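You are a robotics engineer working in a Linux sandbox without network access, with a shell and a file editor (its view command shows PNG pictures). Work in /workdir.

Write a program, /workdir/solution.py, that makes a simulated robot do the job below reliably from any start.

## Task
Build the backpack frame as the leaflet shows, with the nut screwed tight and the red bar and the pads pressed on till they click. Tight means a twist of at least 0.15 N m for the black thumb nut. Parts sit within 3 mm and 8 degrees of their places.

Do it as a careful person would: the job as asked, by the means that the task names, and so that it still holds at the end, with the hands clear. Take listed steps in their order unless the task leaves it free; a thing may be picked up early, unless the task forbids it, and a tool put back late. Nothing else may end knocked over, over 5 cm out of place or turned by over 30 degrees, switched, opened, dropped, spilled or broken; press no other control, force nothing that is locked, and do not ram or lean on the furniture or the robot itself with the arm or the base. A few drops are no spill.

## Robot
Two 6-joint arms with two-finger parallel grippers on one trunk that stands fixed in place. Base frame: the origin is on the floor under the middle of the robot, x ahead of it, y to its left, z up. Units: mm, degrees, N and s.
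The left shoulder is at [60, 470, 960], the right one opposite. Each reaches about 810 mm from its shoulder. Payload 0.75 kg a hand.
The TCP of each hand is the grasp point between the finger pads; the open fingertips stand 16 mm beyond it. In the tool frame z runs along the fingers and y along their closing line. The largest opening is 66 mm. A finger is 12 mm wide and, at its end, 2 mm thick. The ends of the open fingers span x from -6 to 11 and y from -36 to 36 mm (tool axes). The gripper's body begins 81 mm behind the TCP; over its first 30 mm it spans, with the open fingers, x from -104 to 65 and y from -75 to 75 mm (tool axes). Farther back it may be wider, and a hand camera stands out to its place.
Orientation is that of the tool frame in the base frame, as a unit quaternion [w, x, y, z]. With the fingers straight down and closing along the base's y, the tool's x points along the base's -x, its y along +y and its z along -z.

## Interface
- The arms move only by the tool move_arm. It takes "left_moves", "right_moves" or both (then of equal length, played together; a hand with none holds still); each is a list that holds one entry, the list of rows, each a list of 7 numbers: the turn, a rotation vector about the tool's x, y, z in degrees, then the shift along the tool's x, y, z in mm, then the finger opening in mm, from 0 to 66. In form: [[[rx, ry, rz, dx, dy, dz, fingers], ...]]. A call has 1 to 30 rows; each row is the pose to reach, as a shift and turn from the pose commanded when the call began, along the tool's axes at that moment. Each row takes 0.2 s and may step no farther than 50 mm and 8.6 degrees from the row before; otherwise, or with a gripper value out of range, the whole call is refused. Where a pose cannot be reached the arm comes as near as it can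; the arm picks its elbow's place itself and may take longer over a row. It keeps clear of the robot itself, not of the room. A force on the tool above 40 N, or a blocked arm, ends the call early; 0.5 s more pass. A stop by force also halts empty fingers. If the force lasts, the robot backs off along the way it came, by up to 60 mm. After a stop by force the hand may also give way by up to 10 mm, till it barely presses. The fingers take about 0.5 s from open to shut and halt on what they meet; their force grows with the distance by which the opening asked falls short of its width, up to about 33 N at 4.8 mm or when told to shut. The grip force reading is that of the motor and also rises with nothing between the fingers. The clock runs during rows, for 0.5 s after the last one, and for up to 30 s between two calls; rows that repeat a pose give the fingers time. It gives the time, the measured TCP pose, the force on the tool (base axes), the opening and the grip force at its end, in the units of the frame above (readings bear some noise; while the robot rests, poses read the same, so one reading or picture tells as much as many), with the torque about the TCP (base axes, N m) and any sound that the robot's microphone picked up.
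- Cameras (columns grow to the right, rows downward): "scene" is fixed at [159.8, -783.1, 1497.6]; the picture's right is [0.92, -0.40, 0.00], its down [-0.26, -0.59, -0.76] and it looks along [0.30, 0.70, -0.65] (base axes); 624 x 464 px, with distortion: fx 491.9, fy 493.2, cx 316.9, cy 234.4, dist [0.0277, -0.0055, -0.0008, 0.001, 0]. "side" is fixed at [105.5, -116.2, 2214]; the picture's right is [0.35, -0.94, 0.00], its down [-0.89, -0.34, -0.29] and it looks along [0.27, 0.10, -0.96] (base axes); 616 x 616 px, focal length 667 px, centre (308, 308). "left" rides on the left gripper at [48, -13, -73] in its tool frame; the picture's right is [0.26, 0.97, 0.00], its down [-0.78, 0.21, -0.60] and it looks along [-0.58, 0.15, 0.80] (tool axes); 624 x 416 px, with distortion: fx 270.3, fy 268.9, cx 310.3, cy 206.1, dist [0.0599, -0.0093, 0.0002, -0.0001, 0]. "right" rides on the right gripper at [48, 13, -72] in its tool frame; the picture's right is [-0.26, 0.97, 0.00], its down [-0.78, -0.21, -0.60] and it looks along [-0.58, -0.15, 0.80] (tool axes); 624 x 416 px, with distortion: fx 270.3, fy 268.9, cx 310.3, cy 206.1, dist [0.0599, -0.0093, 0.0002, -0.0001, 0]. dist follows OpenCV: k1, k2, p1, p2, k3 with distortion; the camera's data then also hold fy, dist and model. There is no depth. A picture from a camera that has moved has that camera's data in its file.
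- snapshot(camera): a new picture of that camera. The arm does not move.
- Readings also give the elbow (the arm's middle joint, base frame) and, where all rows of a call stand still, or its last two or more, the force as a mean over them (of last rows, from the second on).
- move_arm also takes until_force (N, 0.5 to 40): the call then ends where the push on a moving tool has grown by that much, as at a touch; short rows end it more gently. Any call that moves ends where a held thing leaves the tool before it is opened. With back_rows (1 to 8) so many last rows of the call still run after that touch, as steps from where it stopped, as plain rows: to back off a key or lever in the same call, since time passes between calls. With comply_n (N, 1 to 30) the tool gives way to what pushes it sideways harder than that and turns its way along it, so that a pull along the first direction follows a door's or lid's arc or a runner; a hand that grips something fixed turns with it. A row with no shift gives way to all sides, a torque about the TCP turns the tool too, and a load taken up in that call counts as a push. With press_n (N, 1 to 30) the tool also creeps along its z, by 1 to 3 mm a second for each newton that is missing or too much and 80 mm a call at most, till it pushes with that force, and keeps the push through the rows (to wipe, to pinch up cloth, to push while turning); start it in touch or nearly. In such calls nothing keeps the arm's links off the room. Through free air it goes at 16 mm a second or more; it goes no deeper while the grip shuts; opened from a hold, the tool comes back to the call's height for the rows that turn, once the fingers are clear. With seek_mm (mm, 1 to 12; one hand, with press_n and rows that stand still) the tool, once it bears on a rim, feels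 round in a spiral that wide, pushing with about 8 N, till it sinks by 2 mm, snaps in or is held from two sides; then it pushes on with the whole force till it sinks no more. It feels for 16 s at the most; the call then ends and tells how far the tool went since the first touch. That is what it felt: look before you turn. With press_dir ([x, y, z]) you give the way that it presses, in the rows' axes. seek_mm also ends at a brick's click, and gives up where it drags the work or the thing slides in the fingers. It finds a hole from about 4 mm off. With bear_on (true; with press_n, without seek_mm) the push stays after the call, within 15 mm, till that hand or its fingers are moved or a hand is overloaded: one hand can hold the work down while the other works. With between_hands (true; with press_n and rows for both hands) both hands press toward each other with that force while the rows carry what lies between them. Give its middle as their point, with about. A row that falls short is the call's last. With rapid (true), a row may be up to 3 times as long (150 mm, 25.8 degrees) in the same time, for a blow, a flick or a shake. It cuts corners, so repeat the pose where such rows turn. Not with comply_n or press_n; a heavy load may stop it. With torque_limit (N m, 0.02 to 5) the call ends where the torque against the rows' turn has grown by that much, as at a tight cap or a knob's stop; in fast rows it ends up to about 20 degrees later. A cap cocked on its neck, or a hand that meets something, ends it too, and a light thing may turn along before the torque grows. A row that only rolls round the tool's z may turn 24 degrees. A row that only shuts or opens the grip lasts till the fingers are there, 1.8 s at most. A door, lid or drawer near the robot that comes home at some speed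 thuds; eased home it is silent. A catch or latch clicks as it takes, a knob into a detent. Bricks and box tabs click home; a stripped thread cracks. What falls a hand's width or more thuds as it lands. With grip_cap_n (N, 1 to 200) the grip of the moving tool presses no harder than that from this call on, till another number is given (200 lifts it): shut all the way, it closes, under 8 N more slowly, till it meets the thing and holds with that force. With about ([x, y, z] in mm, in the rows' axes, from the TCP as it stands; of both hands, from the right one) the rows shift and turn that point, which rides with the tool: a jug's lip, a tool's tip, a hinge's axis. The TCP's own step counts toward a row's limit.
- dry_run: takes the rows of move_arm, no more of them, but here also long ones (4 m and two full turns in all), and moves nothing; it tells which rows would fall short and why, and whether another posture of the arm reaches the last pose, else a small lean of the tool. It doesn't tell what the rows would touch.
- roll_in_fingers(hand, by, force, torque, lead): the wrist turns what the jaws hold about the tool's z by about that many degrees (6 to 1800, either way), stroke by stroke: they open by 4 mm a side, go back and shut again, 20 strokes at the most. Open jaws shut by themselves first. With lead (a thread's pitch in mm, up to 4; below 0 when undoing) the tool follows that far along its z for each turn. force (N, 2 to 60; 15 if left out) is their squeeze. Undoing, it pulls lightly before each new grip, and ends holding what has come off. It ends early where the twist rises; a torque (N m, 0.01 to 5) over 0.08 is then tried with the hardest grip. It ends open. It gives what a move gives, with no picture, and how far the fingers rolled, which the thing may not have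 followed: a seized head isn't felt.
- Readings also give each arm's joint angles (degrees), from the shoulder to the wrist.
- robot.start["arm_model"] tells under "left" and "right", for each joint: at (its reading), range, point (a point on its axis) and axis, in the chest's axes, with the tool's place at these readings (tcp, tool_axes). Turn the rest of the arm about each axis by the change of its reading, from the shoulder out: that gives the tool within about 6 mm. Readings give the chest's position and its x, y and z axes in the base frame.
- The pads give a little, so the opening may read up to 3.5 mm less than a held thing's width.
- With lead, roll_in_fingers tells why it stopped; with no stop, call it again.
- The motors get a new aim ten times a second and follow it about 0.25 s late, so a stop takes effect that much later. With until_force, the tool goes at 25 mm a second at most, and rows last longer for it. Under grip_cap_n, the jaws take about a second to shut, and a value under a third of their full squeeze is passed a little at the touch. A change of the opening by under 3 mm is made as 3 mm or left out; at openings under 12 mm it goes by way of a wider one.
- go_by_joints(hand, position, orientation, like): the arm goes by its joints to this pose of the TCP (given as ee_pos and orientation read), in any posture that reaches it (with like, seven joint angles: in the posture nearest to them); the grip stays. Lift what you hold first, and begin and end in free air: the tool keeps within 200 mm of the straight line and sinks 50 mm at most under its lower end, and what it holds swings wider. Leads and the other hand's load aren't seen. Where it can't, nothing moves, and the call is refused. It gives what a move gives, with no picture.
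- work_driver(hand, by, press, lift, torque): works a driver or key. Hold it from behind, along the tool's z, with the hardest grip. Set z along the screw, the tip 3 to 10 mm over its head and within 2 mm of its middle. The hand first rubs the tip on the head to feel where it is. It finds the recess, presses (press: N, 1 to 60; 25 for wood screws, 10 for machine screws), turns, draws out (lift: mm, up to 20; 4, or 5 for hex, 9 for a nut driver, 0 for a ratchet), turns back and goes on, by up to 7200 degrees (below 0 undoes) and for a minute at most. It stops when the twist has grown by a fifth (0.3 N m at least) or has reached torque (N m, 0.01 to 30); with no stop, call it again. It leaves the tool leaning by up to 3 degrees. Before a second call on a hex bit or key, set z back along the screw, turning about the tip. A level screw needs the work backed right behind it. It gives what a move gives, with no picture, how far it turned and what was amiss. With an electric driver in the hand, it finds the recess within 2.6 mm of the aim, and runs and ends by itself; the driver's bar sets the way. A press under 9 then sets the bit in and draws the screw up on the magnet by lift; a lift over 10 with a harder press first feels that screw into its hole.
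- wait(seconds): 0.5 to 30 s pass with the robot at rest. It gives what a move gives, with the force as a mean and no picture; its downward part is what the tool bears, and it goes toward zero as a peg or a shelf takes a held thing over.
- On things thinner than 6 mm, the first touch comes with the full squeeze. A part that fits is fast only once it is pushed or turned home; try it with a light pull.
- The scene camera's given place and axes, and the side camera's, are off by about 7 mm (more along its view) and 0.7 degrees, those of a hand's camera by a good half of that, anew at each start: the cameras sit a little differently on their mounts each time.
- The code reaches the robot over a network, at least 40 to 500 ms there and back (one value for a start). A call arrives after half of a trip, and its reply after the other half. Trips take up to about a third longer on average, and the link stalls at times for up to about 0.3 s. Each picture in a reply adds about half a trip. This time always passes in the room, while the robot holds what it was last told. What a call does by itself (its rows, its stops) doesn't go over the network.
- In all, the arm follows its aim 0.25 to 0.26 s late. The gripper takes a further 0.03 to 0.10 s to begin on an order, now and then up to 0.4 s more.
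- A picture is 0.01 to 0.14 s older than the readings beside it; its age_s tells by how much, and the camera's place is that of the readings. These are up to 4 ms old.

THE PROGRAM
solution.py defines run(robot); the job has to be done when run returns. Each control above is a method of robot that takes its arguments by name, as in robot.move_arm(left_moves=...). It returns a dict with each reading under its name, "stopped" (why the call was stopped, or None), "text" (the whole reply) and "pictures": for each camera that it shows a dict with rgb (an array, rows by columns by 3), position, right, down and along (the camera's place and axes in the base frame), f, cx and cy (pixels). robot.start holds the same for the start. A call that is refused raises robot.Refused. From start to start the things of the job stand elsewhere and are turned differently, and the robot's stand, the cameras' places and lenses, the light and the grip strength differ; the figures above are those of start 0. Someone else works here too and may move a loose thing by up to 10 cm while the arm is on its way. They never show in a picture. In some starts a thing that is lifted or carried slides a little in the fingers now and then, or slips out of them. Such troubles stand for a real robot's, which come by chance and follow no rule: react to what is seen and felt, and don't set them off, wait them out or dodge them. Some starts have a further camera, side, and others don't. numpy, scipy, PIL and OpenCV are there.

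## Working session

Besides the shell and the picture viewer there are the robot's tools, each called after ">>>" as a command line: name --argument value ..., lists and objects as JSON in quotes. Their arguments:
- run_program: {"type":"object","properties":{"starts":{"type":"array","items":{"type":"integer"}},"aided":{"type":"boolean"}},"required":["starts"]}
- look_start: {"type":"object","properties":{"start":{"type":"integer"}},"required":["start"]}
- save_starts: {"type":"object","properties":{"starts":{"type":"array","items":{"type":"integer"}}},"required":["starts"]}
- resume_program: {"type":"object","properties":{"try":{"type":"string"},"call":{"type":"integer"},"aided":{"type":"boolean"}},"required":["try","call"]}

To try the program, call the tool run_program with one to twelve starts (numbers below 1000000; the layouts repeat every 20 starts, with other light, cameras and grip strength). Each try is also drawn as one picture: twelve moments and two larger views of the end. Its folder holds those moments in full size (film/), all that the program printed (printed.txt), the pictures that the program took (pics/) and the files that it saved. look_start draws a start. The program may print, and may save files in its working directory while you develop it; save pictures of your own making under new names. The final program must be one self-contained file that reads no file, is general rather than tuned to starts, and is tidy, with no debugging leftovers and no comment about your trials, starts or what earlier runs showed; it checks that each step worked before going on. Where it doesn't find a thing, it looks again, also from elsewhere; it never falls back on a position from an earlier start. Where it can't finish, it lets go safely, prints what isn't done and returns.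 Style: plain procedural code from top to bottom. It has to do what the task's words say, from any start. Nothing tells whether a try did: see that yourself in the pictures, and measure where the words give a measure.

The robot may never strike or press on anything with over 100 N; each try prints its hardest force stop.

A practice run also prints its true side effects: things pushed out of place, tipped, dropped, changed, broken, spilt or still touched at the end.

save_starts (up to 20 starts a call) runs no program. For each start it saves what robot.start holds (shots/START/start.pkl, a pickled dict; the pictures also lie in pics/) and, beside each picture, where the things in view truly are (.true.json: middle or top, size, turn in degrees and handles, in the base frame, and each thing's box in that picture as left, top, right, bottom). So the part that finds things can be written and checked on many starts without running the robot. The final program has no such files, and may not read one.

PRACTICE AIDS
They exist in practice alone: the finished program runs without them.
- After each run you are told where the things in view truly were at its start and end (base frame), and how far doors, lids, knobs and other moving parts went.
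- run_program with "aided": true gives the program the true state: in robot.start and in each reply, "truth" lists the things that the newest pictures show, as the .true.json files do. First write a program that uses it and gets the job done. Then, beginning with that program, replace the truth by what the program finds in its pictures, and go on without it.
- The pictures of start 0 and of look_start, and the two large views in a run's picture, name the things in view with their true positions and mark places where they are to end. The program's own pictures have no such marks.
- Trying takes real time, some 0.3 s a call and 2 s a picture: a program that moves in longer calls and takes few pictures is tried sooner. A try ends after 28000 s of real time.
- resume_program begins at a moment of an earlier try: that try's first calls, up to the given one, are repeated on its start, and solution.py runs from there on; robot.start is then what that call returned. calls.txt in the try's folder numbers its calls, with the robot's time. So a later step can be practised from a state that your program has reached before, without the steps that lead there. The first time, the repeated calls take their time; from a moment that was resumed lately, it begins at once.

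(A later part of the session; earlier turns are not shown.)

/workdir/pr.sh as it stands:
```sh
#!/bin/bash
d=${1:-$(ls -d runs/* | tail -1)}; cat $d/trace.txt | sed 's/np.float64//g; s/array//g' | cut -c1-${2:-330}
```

```bash
cd /workdir && cat src/20_arms.py; grep -n "NUT_HOLD\|NUT_STROKE" src/*.py | head
```

```text
# ---------------------------------------------------------------- the arms' model

UPPER_ARM, FOREARM, HAND_LENGTH = 305.9, 300.0, 200.0
SHOULDER_END = 80.3      # the upper arm's farthest swing from the vertical
JOINT_GIVE = np.array([0.145, 0.145, 0.14, 0.6, 0.6, 0.6])     # degrees per N m
ARM = {}                 # per hand: what was commanded, what is read, the camera's mount, the load
WORLD = {}               # the calibration and where the things are

# The calibration vector holds, for each arm, the joints' offsets and sag, the shift and tilt of
# its foot and the error of its camera's mount; then the sheet's x, y, z and yaw.
ARM_SPREAD = np.r_[1.5, 1, 1, 2.5, 2, 2.5, 0, .05, .12, .5, .5, 0, 4, 3, 2, .3, .4, 0, .3, .3, .3, .25, .25, .2]
SHEET_AT = slice(48, 52)


def arm_slice(hand):
    return slice(0, 24) if hand == "left" else slice(24, 48)


def links(hand, q):
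    """Points and axes of the six joints, and the tool's pose, for the joint angles q."""
    shoulder = ARM[hand]["shoulder"]
    waist = turn((0, 0, q[0]))
    elbow = shoulder + UPPER_ARM * (waist @ turn((0, q[1], 0)))[:, 2]
    forearm = waist @ turn((0, q[1] + q[2], 0))
    wrist = elbow + FOREARM * forearm[:, 2]
    rolled = forearm @ turn((0, 0, q[3]))
    R = rolled @ turn((0, q[4], 0)) @ turn((0, 0, q[5]))
    points = np.array([shoulder, shoulder, elbow, wrist, wrist, wrist])
    axes = np.array([UP, waist[:, 1], waist[:, 1], forearm[:, 2], rolled[:, 1], R[:, 2]])
    return points, axes, pose(wrist + HAND_LENGTH * R[:, 2], R)


def forward(hand, q):
    return links(hand, q)[2]


def joints(hand, T):
    """Joint angles for a tool pose; out of reach, those of the stretched arm."""
    w = T[:3, 3] - HAND_LENGTH * T[:3, 2] - ARM[hand]["shoulder"]
    c = np.clip((w @ w - UPPER_ARM ** 2 - FOREARM ** 2) / (2 * UPPER_ARM * FOREARM), -1, 1)
    bend = np.degrees(np.arccos(c))
    swing = heading((w[2], np.hypot(w[0], w[1]))) - heading((UPPER_ARM + FOREARM * c, FOREARM * np.sqrt(1 - c * c)))
    M = (turn((0, 0, heading(w))) @ turn((0, swing + bend, 0))).T @ T[:3, :3]
    return np.array([heading(w), swing, bend, heading(M[:, 2]), np.degrees(np.arccos(np.clip(M[2, 2], -1, 1))),
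                     heading((-M[2, 0], M[2, 1]))])


def weight_torques(hand, q):
    points, axes, T = links(hand, q)
    masses = (((points[1] + points[2]) / 2, 0.8), ((points[2] + points[3]) / 2, 0.8), (apply(T, (-5, 0, -130)), 0.9))
    moments = np.array([[(c[1] * m, -c[0] * m, m) for c, m in masses[first:]] + [(0, 0, 0)] * first
                        for first in (0, 0, 1, 2, 2, 2)]).sum(1)
    about = moments[:, :2] - moments[:, 2:] * np.c_[points[:, 1], -points[:, 0]]
    return -0.00981 * (about * axes[:, :2]).sum(1)


def true_pose(hand, q, calibration=None):
    """Where the tool truly is when its joints read q."""
    c = (WORLD["x"] if calibration is None else calibration)[arm_slice(hand)]
    foot = pose(ARM[hand]["shoulder"])
    return foot @ twist(c[12:18]) @ inv(foot) @ forward(hand, q + c[:6] + c[6:12] * weight_torques(hand, q))


def joints_for(hand, T):
    """What the joints read when the tool truly is at T."""
    c = WORLD["x"][arm_slice(hand)]
    foot = pose(ARM[hand]["shoulder"])
    q = joints(hand, foot @ inv(twist(c[12:18])) @ inv(foot) @ T) - c[:6]
    q -= c[6:12] * weight_torques(hand, q)
    q[5] = wrap(q[5])
    return q


def mount(hand, calibration=None):
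    c = (WORLD["x"] if calibration is None else calibration)[arm_slice(hand)]
    return twist(c[18:]) @ ARM[hand]["mount"]


def tool(hand):
    return true_pose(hand, ARM[hand]["read"])


def sheet_pose(calibration=None):
    return flat(*(WORLD["x"] if calibration is None else calibration)[SHEET_AT])


def slack(hand, T):
    """Degrees that the tightest joint has to spare at T; below zero the pose is not to be used."""
    q = joints_for(hand, T)
    return min(SHOULDER_END - 2 - q[1], (q[2] - 14) / 2, (150 - q[2]) / 2, (q[4] - 15) / 2, (120 - q[4]) / 2,
               (168 - abs(q[5])) / 2, (110 - abs(q[3])) / 2)


# ---------------------------------------------------------------- moving

def quaternion_pose(p, q):
    return pose(p, Rotation.from_quat([q[1], q[2], q[3], q[0]]).as_matrix())


def note(reply):
    """Keeps a reply's readings."""
    for hand in HANDS:
        arm = ARM[hand]
        arm["read"] = joints(hand, quaternion_pose(reply[hand + "_ee_pos"], reply[hand + "_orientation"]))
        arm["width"] = reply[hand + "_gripper_width"]
        arm["torque"] = np.array(reply[hand + "_wrist_torque"])
    WORLD["heard"] += str(reply.get("heard") or "")


def trail(hand, q, way):
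    """How far joints that came from the direction way (+1 or -1) rest from their command."""
    load = weight_torques(hand, q)
    sag = np.array([0, 0.14, 0.13, 0.6, 0, 0]) * load
    return sag - way * np.array([0.14, 0.03 + 0.1 * abs(load[1]), 0.42, 0.18, 0.25, 0.2])


def send(robot, hand, commands, opening=None, rest=1, via=()):
    """Runs the arm through joint commands; in the first rows the fingers pass through the openings via."""
    arm = ARM[hand]
    if opening is not None:
        arm["opening"] = float(opening)
    commands = [within_limits(q) for q in list(commands) + [commands[-1]] * rest]
    openings = [*via] + [arm["opening"]] * len(commands)
    for first in range(0, len(commands), 30):
        part = commands[first:first + 30]
        start = inv(forward(hand, arm["command"]))
        steps = [untwist(start @ forward(hand, q)) for q in part]
        rows = [[*map(float, (*s[3:], *s[:3], gap))] for s, gap in zip(steps, openings[first:])]
        reply = robot.move_arm(**{hand + "_moves": [rows]})
        note(reply)
        arm.update(command=part[-1], lost=bool(reply["stopped"]) or "out of reach" in reply["text"])
        if arm["holds"] and arm["width"] < arm["holds"]["gripped"] - 4:
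            raise Mishap(f"the {arm['holds']['name']} slipped out of the fingers")
        if arm["lost"]:
            raise Mishap(f"the {hand} arm stopped short")


def anchor(robot, hand):
    """After a stop, gives the arm an absolute command where it stands, so that its command is known again."""
    arm = ARM[hand]
    if not arm["lost"]:
        return
    q = within_limits(arm["read"] - trail(hand, arm["read"], np.zeros(6)))
    T = forward(hand, q)
    x, y, z, w = Rotation.from_matrix(T[:3, :3]).as_quat()
    try:
        note(robot.go_by_joints(hand=hand, position=T[:3, 3].tolist(), orientation=[w, x, y, z]))
    except robot.Refused:
        q = arm["read"]
    arm.update(command=q, way=np.zeros(6), lost=False)


def within_limits(q):
    return np.clip(q, (-170, -80, 7, -170, 3, -173), (170, SHOULDER_END, 165, 170, 124, 173))


def path(hand, goal, step):
    """Poses on the way to the true pose goal: the wrist goes straight, the yaw the way the joint allows."""
    start, q0, q1 = tool(hand), ARM[hand]["read"], joints_for(hand, goal)
    (lean0, yaw0), (lean1, yaw1) = lean_and_yaw(start), lean_and_yaw(goal)
    expected = (q1[0] - q0[0]) - (q1[5] - q0[5])
    spin = expected + wrap(yaw1 - yaw0 - expected)
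    wrist0, wrist1 = (T[:3, 3] - HAND_LENGTH * T[:3, 2] for T in (start, goal))
    span = max(np.linalg.norm(goal[:3, 3] - start[:3, 3]), np.linalg.norm(wrist1 - wrist0))
    count = int(max(span / step, (abs(spin) + np.linalg.norm(lean1 - lean0)) / min(6, step / 2))) + 1
    out = []
    for t in np.arange(1, count + 1) / count:
        R = turn(lean0 + t * (lean1 - lean0)) @ turn((0, 0, yaw0 + t * spin)) @ FINGERS_DOWN
        p = wrist0 + t * (wrist1 - wrist0) + HAND_LENGTH * R[:, 2]
        p[2] = start[2, 3] + t * (goal[2, 3] - start[2, 3])
        out.append(pose(p, R))
    return out


def follow(robot, hand, poses, opening=None):
    """Leads the tool through these true poses, with each joint's sag and friction allowed for."""
    arm = ARM[hand]
    begin, way = arm["read"], arm["way"]
    extra = (begin - arm["command"] - trail(hand, begin, way)) * np.abs(way)
    extreme, commands = begin, [arm["command"]]
    for q in (joints_for(hand, T) for T in poses):
        going = np.abs(q - extreme) > 0.06
        way = np.where(going, np.sign(q - extreme), way)
        extreme = np.where(going, q, extreme)
        kept = np.clip(extra, -0.8, 0.8) * np.clip(1.2 - np.abs(q - begin) / 12, 0, 1) * (way == arm["way"])
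        commands.append(q - trail(hand, q, way) - kept)
    while np.abs(commands[-1] - commands[-2]).max() > 3:     # an abrupt stop would leave the soft arm swinging
        commands.insert(-1, (commands[-1] + commands[-2]) / 2)
    arm["way"] = way
    send(robot, hand, commands[1:], opening)


def move(robot, hand, goal, step=25.0, opening=None):
    anchor(robot, hand)
    follow(robot, hand, path(hand, goal, step), opening)


def miss_of(hand, goal, point=(0, 0, 0), onward=-UP):
    """How far a point of the tool is from where it should be, across and along onward, and the turn in degrees."""
    now = tool(hand)
    d = apply(now, point) - apply(goal, point)
    return np.linalg.norm(np.cross(d, onward)), d @ onward, np.linalg.norm(turn_of(now[:3, :3] @ goal[:3, :3].T))


def settle(robot, hand, goal, side=0.8, point=(0, 0, 0), onward=-UP, opening=None):
    """Runs up to a near goal again and again, every joint from the side it will go on from, till it is met."""
    arm = ARM[hand]
    anchor(robot, hand)
    q, back = joints_for(hand, goal), joints_for(hand, pose(-7 * onward) @ goal)
    if np.abs(back - arm["read"]).max() > 4:
        move(robot, hand, pose(-7 * onward) @ goal, 8, opening)
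    way = np.where(q >= back, 1.0, -1.0)
    back -= way * np.array([0.2, 0.2, 0.3, 0.4, 0.4, 0.4])
    behind = trail(hand, q, way)
    for stroke in range(14):
        send(robot, hand, [back - trail(hand, q, -way)] * 2 + list(np.linspace(back, q, 4) - behind), opening)
        arm["way"] = way
        across, along, angle = miss_of(hand, goal, point, onward)
        if across < side + 0.08 * stroke and abs(along) < 1.2 + 0.25 * stroke and angle < 0.8 + 0.05 * stroke:
            return
        behind += (arm["read"] - q) * (0.8 if stroke == 0 else 0.35)


def go_on(robot, hand, start, goal, step=3.0):
    """Carries a settled command on from start to goal; as no joint turns back, the tool keeps its line."""
    change = joints_for(hand, goal) - joints_for(hand, start)
    count = int(np.linalg.norm((goal - start)[:3, 3]) / step) + 1
    send(robot, hand, ARM[hand]["command"] + np.outer(np.arange(1, count + 1) / count, change))


def bearing_down(hand, force):
    """What to add to the joint commands so that the soft arm presses straight down with this force."""
    points, axes, T = links(hand, ARM[hand]["read"])
    return JOINT_GIVE * (np.cross(axes, T[:3, 3] - points) @ (-force * UP)) / 1000


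def set_fingers(robot, hand, opening, via=()):
    anchor(robot, hand)
    send(robot, hand, [ARM[hand]["command"]] * (len(via) + 1), opening, via=via)
    return ARM[hand]["width"]

src/70_grasping.py:5:NUT_HOLD = np.array([2.0, 0.0, 15.7])     # the nut is held between the pads' middle and the last joint's axis
src/70_grasping.py:6:NUT_STROKE = (-120.0, 140.0)     # the last joint's readings at both ends of a turn of the nut
src/70_grasping.py:88:    hand = pose(-pivot, FINGERS_DOWN) @ pose(-(NUT_HOLD if is_round else FINGERTIP))
src/70_grasping.py:101:    middle = np.mean(NUT_STROKE)
src/70_grasping.py:102:    return np.clip(middle + wrap(bearing("left", (sheet_pose() @ seat)[:3, 3]) - yaw_of(sheet_pose()) - middle), *NUT_STROKE)
src/70_grasping.py:121:        return 0.0 if tilt_of(X) > 173 and abs(X[0, 3] - NUT_HOLD[0]) < 3.5 else np.inf
src/80_steps.py:380:def turn_nut(robot, force, stride, hold=NUT_HOLD):
src/80_steps.py:384:    while max(felt) < TIGHT and np.sum(np.array(felt) > SLIDING) < 2 and arm["command"][5] < NUT_STROKE[1] - 5:
src/80_steps.py:385:        step = min(stride / 2 if felt[-1] > TIGHT / 2 else stride, NUT_STROKE[1] - arm["command"][5])
src/80_steps.py:405:    return raised(sheet_pose() @ wound(seat, reading) @ hand_pose((0, 0, 0), 0) @ pose(-NUT_HOLD), height)
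```

```bash
cd /workdir && cat mk.sh; ls *.py | tr '\n' ' '; echo; cat an.sh; wc runs/067_start245/printed.txt; grep -n -i "nut\|felt" runs/067_start245/printed.txt | cut -c1-220 | tail -50
```

```text
#!/bin/bash
# usage: mk.sh [exp.py [state.pkl]]
cat src/*.py > solution.py
if [ -n "$2" ]; then python - "$2" >> solution.py <<'P'
import pickle,sys,zlib,base64
n,s=pickle.load(open(sys.argv[1],'rb')); print('CALL0=%d\nSTATE=%r'%(n,base64.b64encode(zlib.compress(s)))); print('resume at call',n,file=sys.stderr)
P
fi
if [ -n "$1" ]; then cat dev_start.py $1 >> solution.py; fi
python -m py_compile solution.py
ba.py cal_fing.py cal_kin.py cal_sheet.py dev.py dev_start.py drop.py e1.py endcheck.py exp.py exp0.py explore_lib.py fakeplan.py fakeplan2.py final_062.py final_069.py fitparts.py fp3.py kin.py ll.py mkstate.py models0.py montage.py none.py plan1.py pulltest.py shift.py solution.py sub.py t.py t1.py t10.py t11.py t11a.py t12.py t12a.py t12b.py t13.py t13a.py t14.py t15.py t16.py t17.py t18.py t19.py t2.py t20.py t21.py t22.py t23.py t24.py t3.py t4.py t5.py t5b.py t6.py t7.py t8.py t9.py t_collect.py t_drop.py t_wb.py var1.py var12.py var123.py var1234.py var2.py var23.py var234.py var24.py var3.py var34.py var4.py var5.py var6.py var7.py vis0.py xlib.py 
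#!/bin/bash
for r in runs/$1_*; do echo "== $r"; ./pr.sh $r 170 | grep "Trying again\|Stopped\|Traceback\|REFUSED\|laid down\|search sheet\|sheet False\|held False\|  < .*\(stop\|reach\|thud\|crack\|left the\)"; done
 2 11 61 runs/067_start245/printed.txt
```

```bash
cd /workdir && cat src/70_grasping.py; diff -r src_062 src 2>/dev/null | head -150; ls -d src_*
```

```text
# ---------------------------------------------------------------- taking and laying down

REACH = 570.0        # how far from its shoulder a wrist may be while the hand presses
FINGERTIP = np.array([3.3, 0.0, 15.7])
NUT_HOLD = np.array([2.0, 0.0, 15.7])     # the nut is held between the pads' middle and the last joint's axis
NUT_STROKE = (-120.0, 140.0)     # the last joint's readings at both ends of a turn of the nut


def in_reach(hand, xy, more=0.0):
    return (np.linalg.norm(xy - ARM[hand]["shoulder"][:2], axis=-1) < REACH + more) & (xy[..., 0] > 300 - more)


def loose_parts():
    return [part for part in WORLD["parts"] if part["state"] == "loose"]


def forget(part):
    """Gives a part up as lost, so that it is searched for before the work goes on."""
    WORLD["parts"] = [other for other in WORLD["parts"] if other is not part]
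    WORLD["last seen " + part["name"]] = place_of(part)[:3, 3]
    if ARM[part["hand"]]["holds"] is part:
        ARM[part["hand"]]["holds"] = None


def laid_flat(part):
    centre = pose((0, 0, part["size"][2] / 2))
    return levelled(part["pose"] @ centre) @ inv(centre)


def shift_to_ends(view, stay):
    """How far along itself a stay lies from its pose, going by where its colour ends; the nearer end counts most."""
    points = apply(inv(camera(view)) @ stay["pose"], np.stack(np.mgrid[-205:206, -2:3:2, 5:6], -1)[:, :, 0])
    (_, seen, pixels), shown = in_sight(view, points), classes(view)
    rod, bare = shown["copper"][pixels].any(1), (shown["ground"] | shown["sheet"])[pixels].all(1)
    votes = np.where(rod, 1, -1.0 * bare) * seen.all(1) * np.minimum(170 / np.linalg.norm(points[:, 1], axis=1), 1) ** 4
    shifts = np.arange(-80, 81)
    return shifts[np.argmax(np.convolve(votes, np.ones(251), "valid") - 0.3 * np.abs(shifts))]


def look_again(view, part):
    """Corrects a loose part from a close view, which may show it in another posture; returns by how much."""
    ways, was, spread = [], part["pose"], part["spread"] + loosely(part, 2)
    for T in [was] + [laid_flat(part) @ posture for posture in postures(part["name"])]:
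        part.update(pose=T, spread=spread)
        found = fit_part(view, part)
        if adopt_part(part, found):
            ways.append((found["share"] + 0.02 * (T is was), part["pose"], part["spread"]))
    if not ways:
        forget(part)
        raise Mishap(f"the {part['name']} is not where it was")
    _, part["pose"], part["spread"] = max(ways, key=lambda way: way[0])
    moved = untwist(inv(was) @ part["pose"])
    change = max(np.linalg.norm(moved[:3]), np.linalg.norm(moved[3:]) / 5)
    shift = shift_to_ends(view, part) if part["name"] == "stay" else 0
    if abs(shift) > 6:
        part.update(pose=part["pose"] @ pose((shift, 0, 0)), spread=loosely(part, 3))
    return max(change, abs(shift))


def ground(points):
    """The height of what lies under these points."""
    sheet = sheet_pose()
    on_sheet = (np.abs(apply(inv(sheet), points)[:, :2]) < (154, 94)).all(1)
    return sheet[2, 3] - 3 + np.maximum(3 * on_sheet, BOARD * at_cells(WORLD["by boards"], points[:, :2]))


def finger_points(G, opening):
    levels = np.array([finger(opening, side, back)[4:] for side in (-1, 1) for back in (15.7, 11, 6, 0, -8)])
    return apply(G, np.vstack([levels, (levels + np.roll(levels, 1, 1)) / 2]).reshape(-1, 3))


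def fingertips(G, opening):
    return apply(G, [FINGERTIP + (0, side * opening / 2, 0) for side in (-1, 1)])


def gap_to_others(part, points):
    things = [(other["shape"], place_of(other)) for other in WORLD["parts"] if other is not part]
    things.append((SHEET["shape"], sheet_pose()))
    return min((apply(inv(T), points) @ piece["planes"][:, :3].T + piece["planes"][:, 3]).max(1).min()
               for shape, T in things for piece in shape if "planes" in piece)


def grips(part):
    """Ways to take a part across its width, handiest first: the cost, the hand in the part's frame, and that without the roll."""
    length, width, height = part["size"]
    is_round, out = length == width, []
    pivot = 4.0 * is_round * UP     # leaning fingers must still meet a round part at its widest
    hand = pose(-pivot, FINGERS_DOWN) @ pose(-(NUT_HOLD if is_round else FINGERTIP))
    for spin in range(0, 360, 30 if is_round else 180):
        for offset in (0,) if is_round else (0, -7, 7, -14, 14):
            for lean in range(-32, 33, 8):
                for roll in range(-20, 21, 10) if height > 10 else (0,):
                    at, leant = flat(offset, 0, part["tips"], spin), pose(pivot, turn((0, lean, 0))) @ hand
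                    cost = abs(offset) / 7 + abs(lean) / 12 + abs(roll) / 6
                    out.append((cost, at @ pose(R=turn((roll, 0, 0))) @ leant, at @ leant))
    return sorted(out, key=lambda grip: grip[0])


def lookout(seat):
    """The last joint's reading at which the camera over the nut's seat looks up the sheet, or as nearly as a stroke allows."""
    middle = np.mean(NUT_STROKE)
    return np.clip(middle + wrap(bearing("left", (sheet_pose() @ seat)[:3, 3]) - yaw_of(sheet_pose()) - middle), *NUT_STROKE)


def wound(seat, reading):
    """The nut's seat, turned so that the last joint has this reading over it."""
    centre = sheet_pose() @ seat
    return seat @ flat(0, 0, 0, bearing("left", centre[:3, 3]) - reading - yaw_of(centre))


def seats_for(part, seat):
    """The seat in every turn that the part fits it in."""
    if part["name"] == "nut":
        return [wound(seat, lookout(seat))]
    return [seat] if part["name"] == "bar" else [seat, seat @ flat(0, 0, 0, 180)]


def seat_cost(part, seat, X):
    """How awkward it is to bring a part that sits at X in the left hand onto a seat; inf if it cannot be done."""
    if part["name"] == "nut":
        return 0.0 if tilt_of(X) > 173 and abs(X[0, 3] - NUT_HOLD[0]) < 3.5 else np.inf
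    G = sheet_pose() @ seat @ inv(X)
    lean, gap = 180 - tilt_of(G), finger_points(G, part["size"][1])[:, 2].min() - sheet_pose()[2, 3]
    if lean > 22 or gap < 1.2 or slack("left", G) < 0.5:
        return np.inf
    return lean / 8 + abs(joints_for("left", G)[5]) / 200


def choose_grasp(part, seat):
    """The hand's pose and opening that take a loose part clear of its neighbours, if possible ready for its seat."""
    T = laid_flat(part) if tilt_of(part["pose"]) < np.clip(220 / part["size"][1], 4, 9) else part["pose"]
    best = (np.inf, None, None)
    for cost, grip, squared in grips(part):
        if cost > best[0]:
            break
        G = T @ grip
        lean = 180 - tilt_of(G)
        if lean > 34 or G[0, 3] < 280 or slack("left", G) < 0.5:
            continue
        cost += lean / 15 + abs(joints_for("left", G)[5]) / 200
        if seat is not None:
            cost += min(8, *(seat_cost(part, way, inv(squared)) for way in seats_for(part, seat)))
        for margin in (8, 5.5, 3.5):
            opening = part["size"][1] + 2 * margin
            points = finger_points(G, opening)
            lift = max(0, (ground(points) + 1.5 - points[:, 2]).max())
            again = sum(max(0, 3 - np.linalg.norm(fingertips(G, opening) - spot, axis=1).min() / 4) for spot in part["misses"])
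            total = cost + lift / 2 + (8 - margin) / 3 + again
            if total < best[0]:
                tight = max(0, 3 - gap_to_others(part, points + lift * UP))
                best = min(best, (total + tight, raised(G, lift), opening), key=lambda choice: choice[0])
    if best[1] is None:
        raise Trouble(f"the {part['name']} is out of reach")
    return best[1:]


def close_on(robot, hand, G, opening, above, width, via=()):
    """Lowers the open fingers onto a grasp and shuts them on something of that width."""
    settle(robot, hand, raised(G, above), opening=opening)
    go_on(robot, hand, raised(G, above), G)
    if miss_of(hand, G)[1] < -np.clip(0.6 * above, 4, 6):
        raise Mishap("the fingers came down on something")
    if abs(set_fingers(robot, hand, 0, via) + 1 - width) > 3.5 + 0.03 * width:
        raise Mishap("the fingers did not close as they should")


def take(part):
    """Books a part as held, squared and centred by the flat fingers."""
    arm, centre = ARM[part["hand"]], np.array([0, 0, part["size"][2] / 2])
    X = inv(tool(part["hand"])) @ part["pose"]
    if part["name"] == "nut":
        X = X @ flat(0, 0, 0, heading(-X[0]))
    R = turn(np.degrees(np.cross(X[:3, 1], (0, np.sign(X[1, 1]), 0)))) @ X[:3, :3]
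    part.update(state="held", pose=pose(apply(X, centre) * (1, 0, 1) - R @ centre, R), gripped=arm["width"], tries=0)
    arm["holds"] = part


def see_held(view, part):
    """Measures how a part sits in the fingers now; returns whether it showed."""
    play = spread_of(3, 0.8, 3.5, 4 if part["name"] == "bar" else 1.5, 4, 1)     # in the tool's frame
    part["spread"] = carried(play, part["pose"]) + loosely(part, 1.5) * (part["name"] == "nut")
    return adopt_part(part, fit_part(view, part), 0.55)


def release(robot, part, state="loose"):
    """Opens the fingers a little and lifts them away."""
    arm, T = ARM[part["hand"]], place_of(part)
    part.update(state=state, pose=T if state == "loose" else inv(sheet_pose()) @ T, spread=loosely(part, 2))
    arm["holds"] = None
    set_fingers(robot, part["hand"], arm["width"] + 12)
    rise(robot, part["hand"])


def pick(robot, part, seat=None):
    """Lifts a loose part with the left hand."""
    above = part["size"][2] - part["tips"] + 3
    for _ in range(3):
        travel(robot, "left", raised(choose_grasp(part, seat)[0], above + 18), opening=66)
        if look_again(look(robot, "left"), part) < 3:
            break
    G, opening = choose_grasp(part, seat)
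    if miss_of("left", G)[2] > 10:
        travel(robot, "left", raised(G, above + 10))
    try:
        close_on(robot, "left", G, opening, above, part["size"][1])
    except Mishap:
        part["misses"] += list(fingertips(G, opening))
        raise
    take(part)
    rise(robot, "left")


def lay_down(robot, part, kept_free=()):
    """Lays a held part on a bare patch of the mat, where upright fingers reach it again."""
    hand, T = part["hand"], place_of(part)
    taken = [footprint(SHEET, sheet_pose()), *kept_free] + [footprint(other, other["pose"]) for other in loose_parts()]
    room = room_in(WORLD["fixed"] | painted(taken) | ~WORLD["mat"])
    width = part["size"][1]
    rim = np.vstack([rim_of(part), [(along, side * (width / 2 + 6)) for along in (-8, 8) for side in (-1, 1)]])
    cells = MAP_XY[::3, ::3][in_reach(hand, MAP_XY[::3, ::3], -10) & (room[::3, ::3] > width / 2 + 2)]
    places = np.array([(x, y, yaw) for x, y in cells for yaw in range(0, 360, 15)]).reshape(-1, 3)
    clear = at_cells(room, spots(places, *rim.T)).min(1)
    cost = np.linalg.norm(places[:, :2] - T[:2, 3], axis=1) / 100 + np.abs(wrap(places[:, 2] - yaw_of(T))) / 200
    cost -= np.minimum(clear, 18) / 3
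    drop = min(lowest(part), finger_points(tool(hand), width)[:, 2].min()) - sheet_pose()[2, 3] + 1.5
    for x, y, yaw in places[clear > 2][np.argsort(cost[clear > 2])][:3000]:
        G = flat(x, y, T[2, 3] - drop, yaw) @ inv(levelled(T)) @ tool(hand)
        if slack(hand, G) > 2:
            travel(robot, hand, raised(G, 12))
            move(robot, hand, G, 3)
            release(robot, part)
            part.update(pose=flat(x, y, sheet_pose()[2, 3] - 3, yaw), spread=loosely(part, 3))
            return
    raise Trouble(f"there is no room to lay the {part['name']} down")


src_025
src_028
src_039
src_045
src_048
src_050
src_052
src_057
src_060
src_061
src_068
src_old
```

```bash
cd /workdir && diff final_062.py final_069.py; cat dev_start.py; cat mkstate.py; cat exp.py | head -60
```

```text
222,223c222,223
< def send(robot, hand, commands, opening=None, rest=1):
<     """Runs the arm through joint commands."""
---
> def send(robot, hand, commands, opening=None, rest=1, via=()):
>     """Runs the arm through joint commands; in the first rows the fingers pass through the openings via."""
227a228
>     openings = [*via] + [arm["opening"]] * len(commands)
232c233
<         rows = [[*map(float, s[3:]), *map(float, s[:3]), arm["opening"]] for s in steps]
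---
>         rows = [[*map(float, (*s[3:], *s[:3], gap))] for s, gap in zip(steps, openings[first:])]
341c342
< def set_fingers(robot, hand, opening):
---
> def set_fingers(robot, hand, opening, via=()):
343c344
<     send(robot, hand, [ARM[hand]["command"]], opening)
---
>     send(robot, hand, [ARM[hand]["command"]] * (len(via) + 1), opening, via=via)
1148a1150,1151
> # Where a fitted stay lies bare: the hand that takes it, the place along the sheet, the fingers' turn and their lean.
> STAY_HOLDS = (("left", -22, 0, 0), ("left", -22, 180, 0), ("right", 80, 180, 0), ("right", 80, 180, STAY_LEAN))
1181a1185,1187
>     if name == "stay's last push":
>         return np.any([in_reach(hand, spots(places, along + HAND_LENGTH * np.sin(np.radians(lean)), v), more)[..., 0]
>                        for hand, along, _, lean in STAY_HOLDS], 0)
1391c1397
< def close_on(robot, hand, G, opening, above, width):
---
> def close_on(robot, hand, G, opening, above, width, via=()):
1397c1403
<     if abs(set_fingers(robot, hand, 0) + 1 - width) > 3.5 + 0.03 * width:
---
>     if abs(set_fingers(robot, hand, 0, via) + 1 - width) > 3.5 + 0.03 * width:
1504c1510
<         raise Trouble(f"the sheet cannot be brought to where the {name} can be fitted")
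---
>         raise Trouble(f"the sheet cannot be brought into reach for the {name}")
1714a1721,1748
> def pinch_stay(robot, seat):
>     """Shuts the handier hand on a fitted stay; returns that hand."""
>     holds = [(hand, hand_pose((along, seat[1, 3], 3.5), yaw, lean) @ pose(-FINGERTIP)) for hand, along, yaw, lean in STAY_HOLDS]
>     hand, grasp = max(holds, key=lambda hold: min(slack(hold[0], sheet_pose() @ hold[1]), 6))
>     make_way(robot, hand)
>     travel(robot, hand, raised(sheet_pose() @ grasp, 45), opening=66)
>     check_sheet(look(robot, hand), 2)
>     close_on(robot, hand, sheet_pose() @ grasp, 28, 0, 10)
>     check_sheet(look(robot, hand), 2)
>     return hand
> 
> 
> def push_stay_home(robot, name, seat):
>     """Work on the nut shakes the stays back, and their ends no longer show: slides one on till it takes the sheet along."""
>     hand = pinch_stay(robot, seat)
>     afloat, channel = raised(tool(hand), 0.5), sheet_pose() @ seat
>     for way in range(5, 26, 5):
>         before = inv(sheet_pose()) @ tool(hand)
>         move(robot, hand, pose(way * channel[:3, 0]) @ afloat, 2)
>         check_sheet(look(robot, hand), 3)
>         slid, taken_along = (before - inv(sheet_pose()) @ tool(hand))[0, 3], (inv(channel) @ sheet_pose() @ seat)[0, 3]
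>         if slid < 1.2 and taken_along > 2:
>             set_fingers(robot, hand, 28)
>             rise(robot, hand)
>             return
>     raise Mishap("the stay does not meet the end of its pocket")
> 
> 
1752c1786
< def lower(robot, part, seat, heights, end):
---
> def lower(robot, part, seat, heights, end, step=3.0):
1761c1795
<     go_on(robot, "left", over(part, seat, heights[-1]), over(part, seat, end))
---
>     go_on(robot, "left", over(part, seat, heights[-1]), over(part, seat, end), step)
1818a1853
> EASING = (33, 33, 30, 27, 24, 21)     # openings on the way to a grip that does not jolt the sheet
1866c1901
<     lower(robot, part, wound(seat, NUT_STROKE[0]), (15,), 5.5)
---
>     lower(robot, part, wound(seat, NUT_STROKE[0]), (15,), 5.5, step=1.0)
1887c1922
<         close_on(robot, "left", nut_grasp(part, seat, NUT_STROKE[0]), 44, 0, part["size"][1])
---
>         close_on(robot, "left", nut_grasp(part, seat, NUT_STROKE[0]), 44, 0, part["size"][1], EASING)
1899,1902c1934,1938
< JOBS = (("stay", flat(-11.5, -62, 0, 180)), ("stay", flat(-11.5, 62, 0, 180)), ("bar", flat(122, 0, 0, 90)),
<         ("plate", flat(-82, 0, 13, 90)), ("nut", flat(-82, 0, 19, 0)), ("lumbar pad", flat(-18, 0, 0, 90)),
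<         ("shoulder pad", flat(62, 27, 0, 0)), ("shoulder pad", flat(62, -27, 0, 0)))
< STEPS = {"stay": insert_stay, "bar": press_on, "plate": lay_plate, "nut": screw_nut,
---
> CHANNELS = (flat(-11.5, -62, 0, 180), flat(-11.5, 62, 0, 180))
> JOBS = (*(("stay", seat) for seat in CHANNELS), ("bar", flat(122, 0, 0, 90)), ("plate", flat(-82, 0, 13, 90)),
>         ("nut", flat(-82, 0, 19, 0)), *(("stay's last push", seat) for seat in CHANNELS),
>         ("lumbar pad", flat(-18, 0, 0, 90)), ("shoulder pad", flat(62, 27, 0, 0)), ("shoulder pad", flat(62, -27, 0, 0)))
> STEPS = {"stay": insert_stay, "bar": press_on, "plate": lay_plate, "nut": screw_nut, "stay's last push": push_stay_home,
import pickle, time, base64, zlib, traceback
np.set_printoptions(suppress=True,linewidth=170,precision=1,floatmode='fixed',sign=' ')
TN={'stay':'frame stay','bar':'top bar','plate':'hip plate','nut':'thumb nut','lumbar pad':'lumbar','shoulder pad':'shoulder','sheet':'frame sheet'}
TRACE=open('trace.txt','w',buffering=1); _print=print
def print(*a):
    _print(*a,file=TRACE)
    if str(a[0]).startswith(('Try','Stop','The','Trace')): _print(*a)
class Rec:
    def __init__(s,robot): s.r=robot; s.start=robot.start; s.Refused=robot.Refused; s.log=[]; s.n=globals().get('CALL0',0); s.truth=None; s.t=0; s.F=None; s.tq=[]
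    def __getattr__(s,name):
        def f(**k):
            try: rep=getattr(s.r,name)(**k)
            except s.r.Refused as e: print('   < REFUSED',name,e); s.n+=1; raise
            s.n+=1; s.t=rep.get('t',s.t)
            if name=='snapshot': s.truth=rep.get('truth'); s.log.append((s.n,name,k,dict(rep),state(False)))
            else:
                s.tq.append(rep['left_wrist_torque'][2])
                s.F={h:np.array(rep[h+'_force']) for h in HANDS}
                x=[l for l in rep['text'].split('\n') if not l.startswith(('left_','right_','chest','t:','left joints','right joints')) and l.strip()]
                if globals().get('VERBOSE'): note(dict(rep,heard='')); h=VERBOSE; print('      .',s.n,name,'w',rep[h+'_gripper_width'],'gf',rep[h+'_gripper_force'],'tcp',(inv(sheet_pose())@tool(h))[:3,3],'q5 %.0f'%ARM[h]['read'][5],'F',s.F[h],'tq',rep[h+'_wrist_torque'])
                if x or rep.get('stopped'): print('   <',s.n,name,x,'w',rep['left_gripper_width'],rep['right_gripper_width'])
            return rep
        return f
def state(full=True):
    W={k:v for k,v in WORLD.items() if k!='views' and (full or k in('x','P','parts'))}
    A={h:dict(a) for h,a in ARM.items()}
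    keep=[(p,p.pop('shape')) for p in WORLD.get('parts',[])]
    try: return pickle.dumps((W,A))
    finally:
        for p,sh in keep: p['shape']=sh
def check(name):
    pickle.dump((R.n,state()),open(f'state_{name}.pkl','wb')); print('checkpoint',name,R.n,'t',R.t)
def restore(robot):
    W,A=pickle.loads(zlib.decompress(base64.b64decode(STATE))); WORLD.update(W); ARM.update(A); WORLD['views']=[]
    for p in WORLD['parts']: p.update(KINDS[p['name']]); p.setdefault('misses',[])
def tru(name): return ' '.join('%s/%s/%s'%([round(c) for c in t['centre']],round(t.get('yaw',0)),t.get('tilt')) for t in (R.truth or []) if TN[name] in t['name'])
def pp(T): return '%s/%.1f/%.1f'%(T[:3,3],yaw_of(T),tilt_of(T))
def brief(f): return 'none' if not f else '%d %.2f %s'%(f['met'],f['share'],f['x'])
def trace(name,after=None,before=None):
    g=globals(); f=g[name]
    def w(*a,**k):
        if before: before(*a,**k)
        r=f(*a,**k)
        if after: after(r,*a,**k)
        return r
    g[name]=w
LAST={}
trace('fit_sheet',lambda r,*a: LAST.update(sheet=r)); trace('fit_part',lambda r,*a,**k: LAST.update(part=r))
trace('see_sheet',lambda r,*a: print('   %d sheet'%R.n,r,brief(LAST.get('sheet')),'->',WORLD['x'][SHEET_AT],tru('sheet')))
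trace('see_held',lambda r,v,p: print('   %d held'%R.n,r,brief(LAST['part']),'X',p['pose'][:3,3],p['pose'][:2,2]*57,'w',ARM[p['hand']]['width'],'|',tru(p['name']) if p['name']!='stay' else ''))
trace('look_again',lambda r,v,p: print('   %d again'%R.n,p['name'],brief(LAST['part']),'%.1f'%r,pp(p['pose']),'|',tru(p['name'])))
trace('seated',lambda r,rb,p,s: print('   %d seated'%R.n,brief(LAST['part']),r,'|',tru(p['name'])))
trace('watch_stay',lambda r,rb,p: print('   %d stay'%R.n,brief(LAST['part']),*stay_ends(p),'F',R.F['right']))
trace('sight_tip',lambda r,rb,p: print('   %d stay'%R.n,brief(LAST['part']),*stay_ends(p),'tip sighted',tru('stay')))
trace('see_both',lambda r,rb,p,s: print('      off',offset(p,s)))
trace('slide',before=lambda rb,P: print('  slide',P[0],P[-1],len(P)))
trace('close_on',lambda r,rb,h,G,o,ab,w,*a: print('   %d grip'%R.n,'miss',np.array(miss_of(h,G)),'open',o,'lean %.0f'%(180-tilt_of(G)),'w',ARM[h]['width'],'q5 %.0f'%ARM[h]['read'][5]))
trace('lower',lambda r,rb,p,s,*a,**k: print('   %d lowered'%R.n,offset(p,s),'F',R.F['left'],'q5 %.0f'%ARM['left']['read'][5]))
trace('turn_nut',lambda r,rb,f,s,*a: print('   %d turned %s'%(R.n,r),' '.join('%.2f'%t for t in R.tq[-6:-1] if f>5),'q5 %.0f'%ARM['left']['read'][5],'tcp',(inv(sheet_pose())@tool('left'))[:3,3]))
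trace('release',before=lambda rb,p,*a: print('   %d release'%R.n,pp(inv(sheet_pose())@place_of(p))))
trace('lay_down',lambda r,rb,p,*a: print('  laid down',p['name'],pp(p['pose'])))
trace('search_sheet',before=lambda *a: print('  search sheet'))
trace('survey',lambda r,rb,h,names,*a: print('  survey',h,len(r),*['\n     %s %s %.2f'%(p['name'],pp(p['pose']),p['score']) for p in WORLD['parts'] if p['name'] in names and p['state']=='loose']))
def _job(rb,step,*a):
    if step is fit_next: WORLD['job']=len(JOBS)-len(a[0]); print('====',a[0][0][0]); check('job%d'%WORLD['job'])
    if step is put_sheet_back: WORLD['job']=10; check('job10')
trace('persist',before=_job)
real_run=run
def run(robot):
    global R
    R=Rec(robot)
    try:
        if 'STATE' not in globals(): real_run(R)
        else:
            restore(R); note(R.start)
            if 'main' in globals(): main(R)
            else:
                for k in range(WORLD['job'],globals().get('UNTIL',10)): persist(R,fit_next,JOBS[k:])
                if 'UNTIL' not in globals(): persist(R,put_sheet_back); persist(R,withdraw)
    except Exception: print(traceback.format_exc())
    finally: pickle.dump(R.log,open('log.pkl','wb'))
"""mkstate.py run call: a full state for resuming just after the snapshot with that number"""
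import pickle,sys,glob
run,n=sys.argv[1],int(sys.argv[2])
best=max((pickle.load(open(f,'rb')) for f in glob.glob(f'runs/{run}/state_job*.pkl')),key=lambda s:(s[0]<=n,s[0]),default=None)
W=pickle.loads(best[1])[0] if best else dict(heard='')
st=[e[4] for e in pickle.load(open(f'runs/{run}/log.pkl','rb')) if e[0]==n][0]
W2,A=pickle.loads(st); W.update(W2)
pickle.dump((n,pickle.dumps((W,A))),open('st.pkl','wb'))
def true_u():
    T=R.truth or []; sh=[t for t in T if 'frame sheet' in t['name']]; u={}
    if not sh: return ''
    sx,sy=sh[0]['centre'][:2]; a=np.radians(sh[0]['yaw'])
    for t in T:
        if t['name']=='frame stay':
            d=np.subtract(t['centre'][:2],(sx,sy)); u[int(np.sign(np.cos(a)*d[1]-np.sin(a)*d[0]))]=np.cos(a)*d[0]+np.sin(a)*d[1]
    return 'TRUE u %.1f %.1f sheet %s'%(u.get(-1,np.nan),u.get(1,np.nan),sh[0]['centre'])
PUSHING=[None]
def _after_check(r,view,*a):
    if PUSHING[0]: h=view['hand']; print('      PUSH',PUSHING[0],h,'tips',apply(inv(sheet_pose())@tool(h),FINGERTIP),'w',ARM[h]['width'],'F',R.F[h],true_u())
trace('check_sheet',_after_check)
def pull_back(robot,seat,by):
    PUSHING[0]='pull'
    hand=pinch_stay(robot,seat)
    move(robot,hand,pose(by*sheet_pose()[:3,0])@raised(tool(hand),0.8),2)
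    check_sheet(look(robot,hand),3); set_fingers(robot,hand,28); rise(robot,hand)
def _push(robot,name,seat):
    try:
        if PULL: pull_back(robot,seat,PULL)
        PUSHING[0]='push'; push_stay_home(robot,name,seat)
    finally: PUSHING[0]=None
STEPS["stay's last push"]=_push
PULL=5
def main(R):
    part=ARM['left']['holds']; seat=JOBS[4][1]
    lower(R,part,wound(seat,NUT_STROKE[0]),(15,),5.5)
    see_both(R,part,seat); print(true_u())
    ARM["left"]["holds"], hold = None, part["pose"][:3, 3]
    part.update(state="fitted", pose=raised(seat, 7.5))
    turn_nut(R, 4, 300, hold); measure_nut(R,part,seat); print(true_u())
    reading=wrap(lookout(seat)-90); spin_to(R,reading)
    row=lambda o:[0,0,0,0,0,0,o]
    for mode in ('capped','staged','direct'):
        for k in range(8):
            G=pose((1.5 if k%2 else -1.5)*sheet_pose()[:3,0])@nut_grasp(part,seat,reading)
            settle(R,'left',G,opening=44,side=1.2)
            if mode=='capped':
                note(R.move_arm(left_moves=[[row(0)]],grip_cap_n=5)); note(R.move_arm(left_moves=[[row(0)]],grip_cap_n=200))
            elif mode=='staged': note(R.move_arm(left_moves=[[row(o) for o in (33,33,30,27,24,21,0)]]))
            else: set_fingers(R,'left',0)
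            w=ARM['left']['width']; set_fingers(R,'left',44)
            if k%4==3: check_sheet(look(R,'left'),2); print(mode,k,w,true_u())
```

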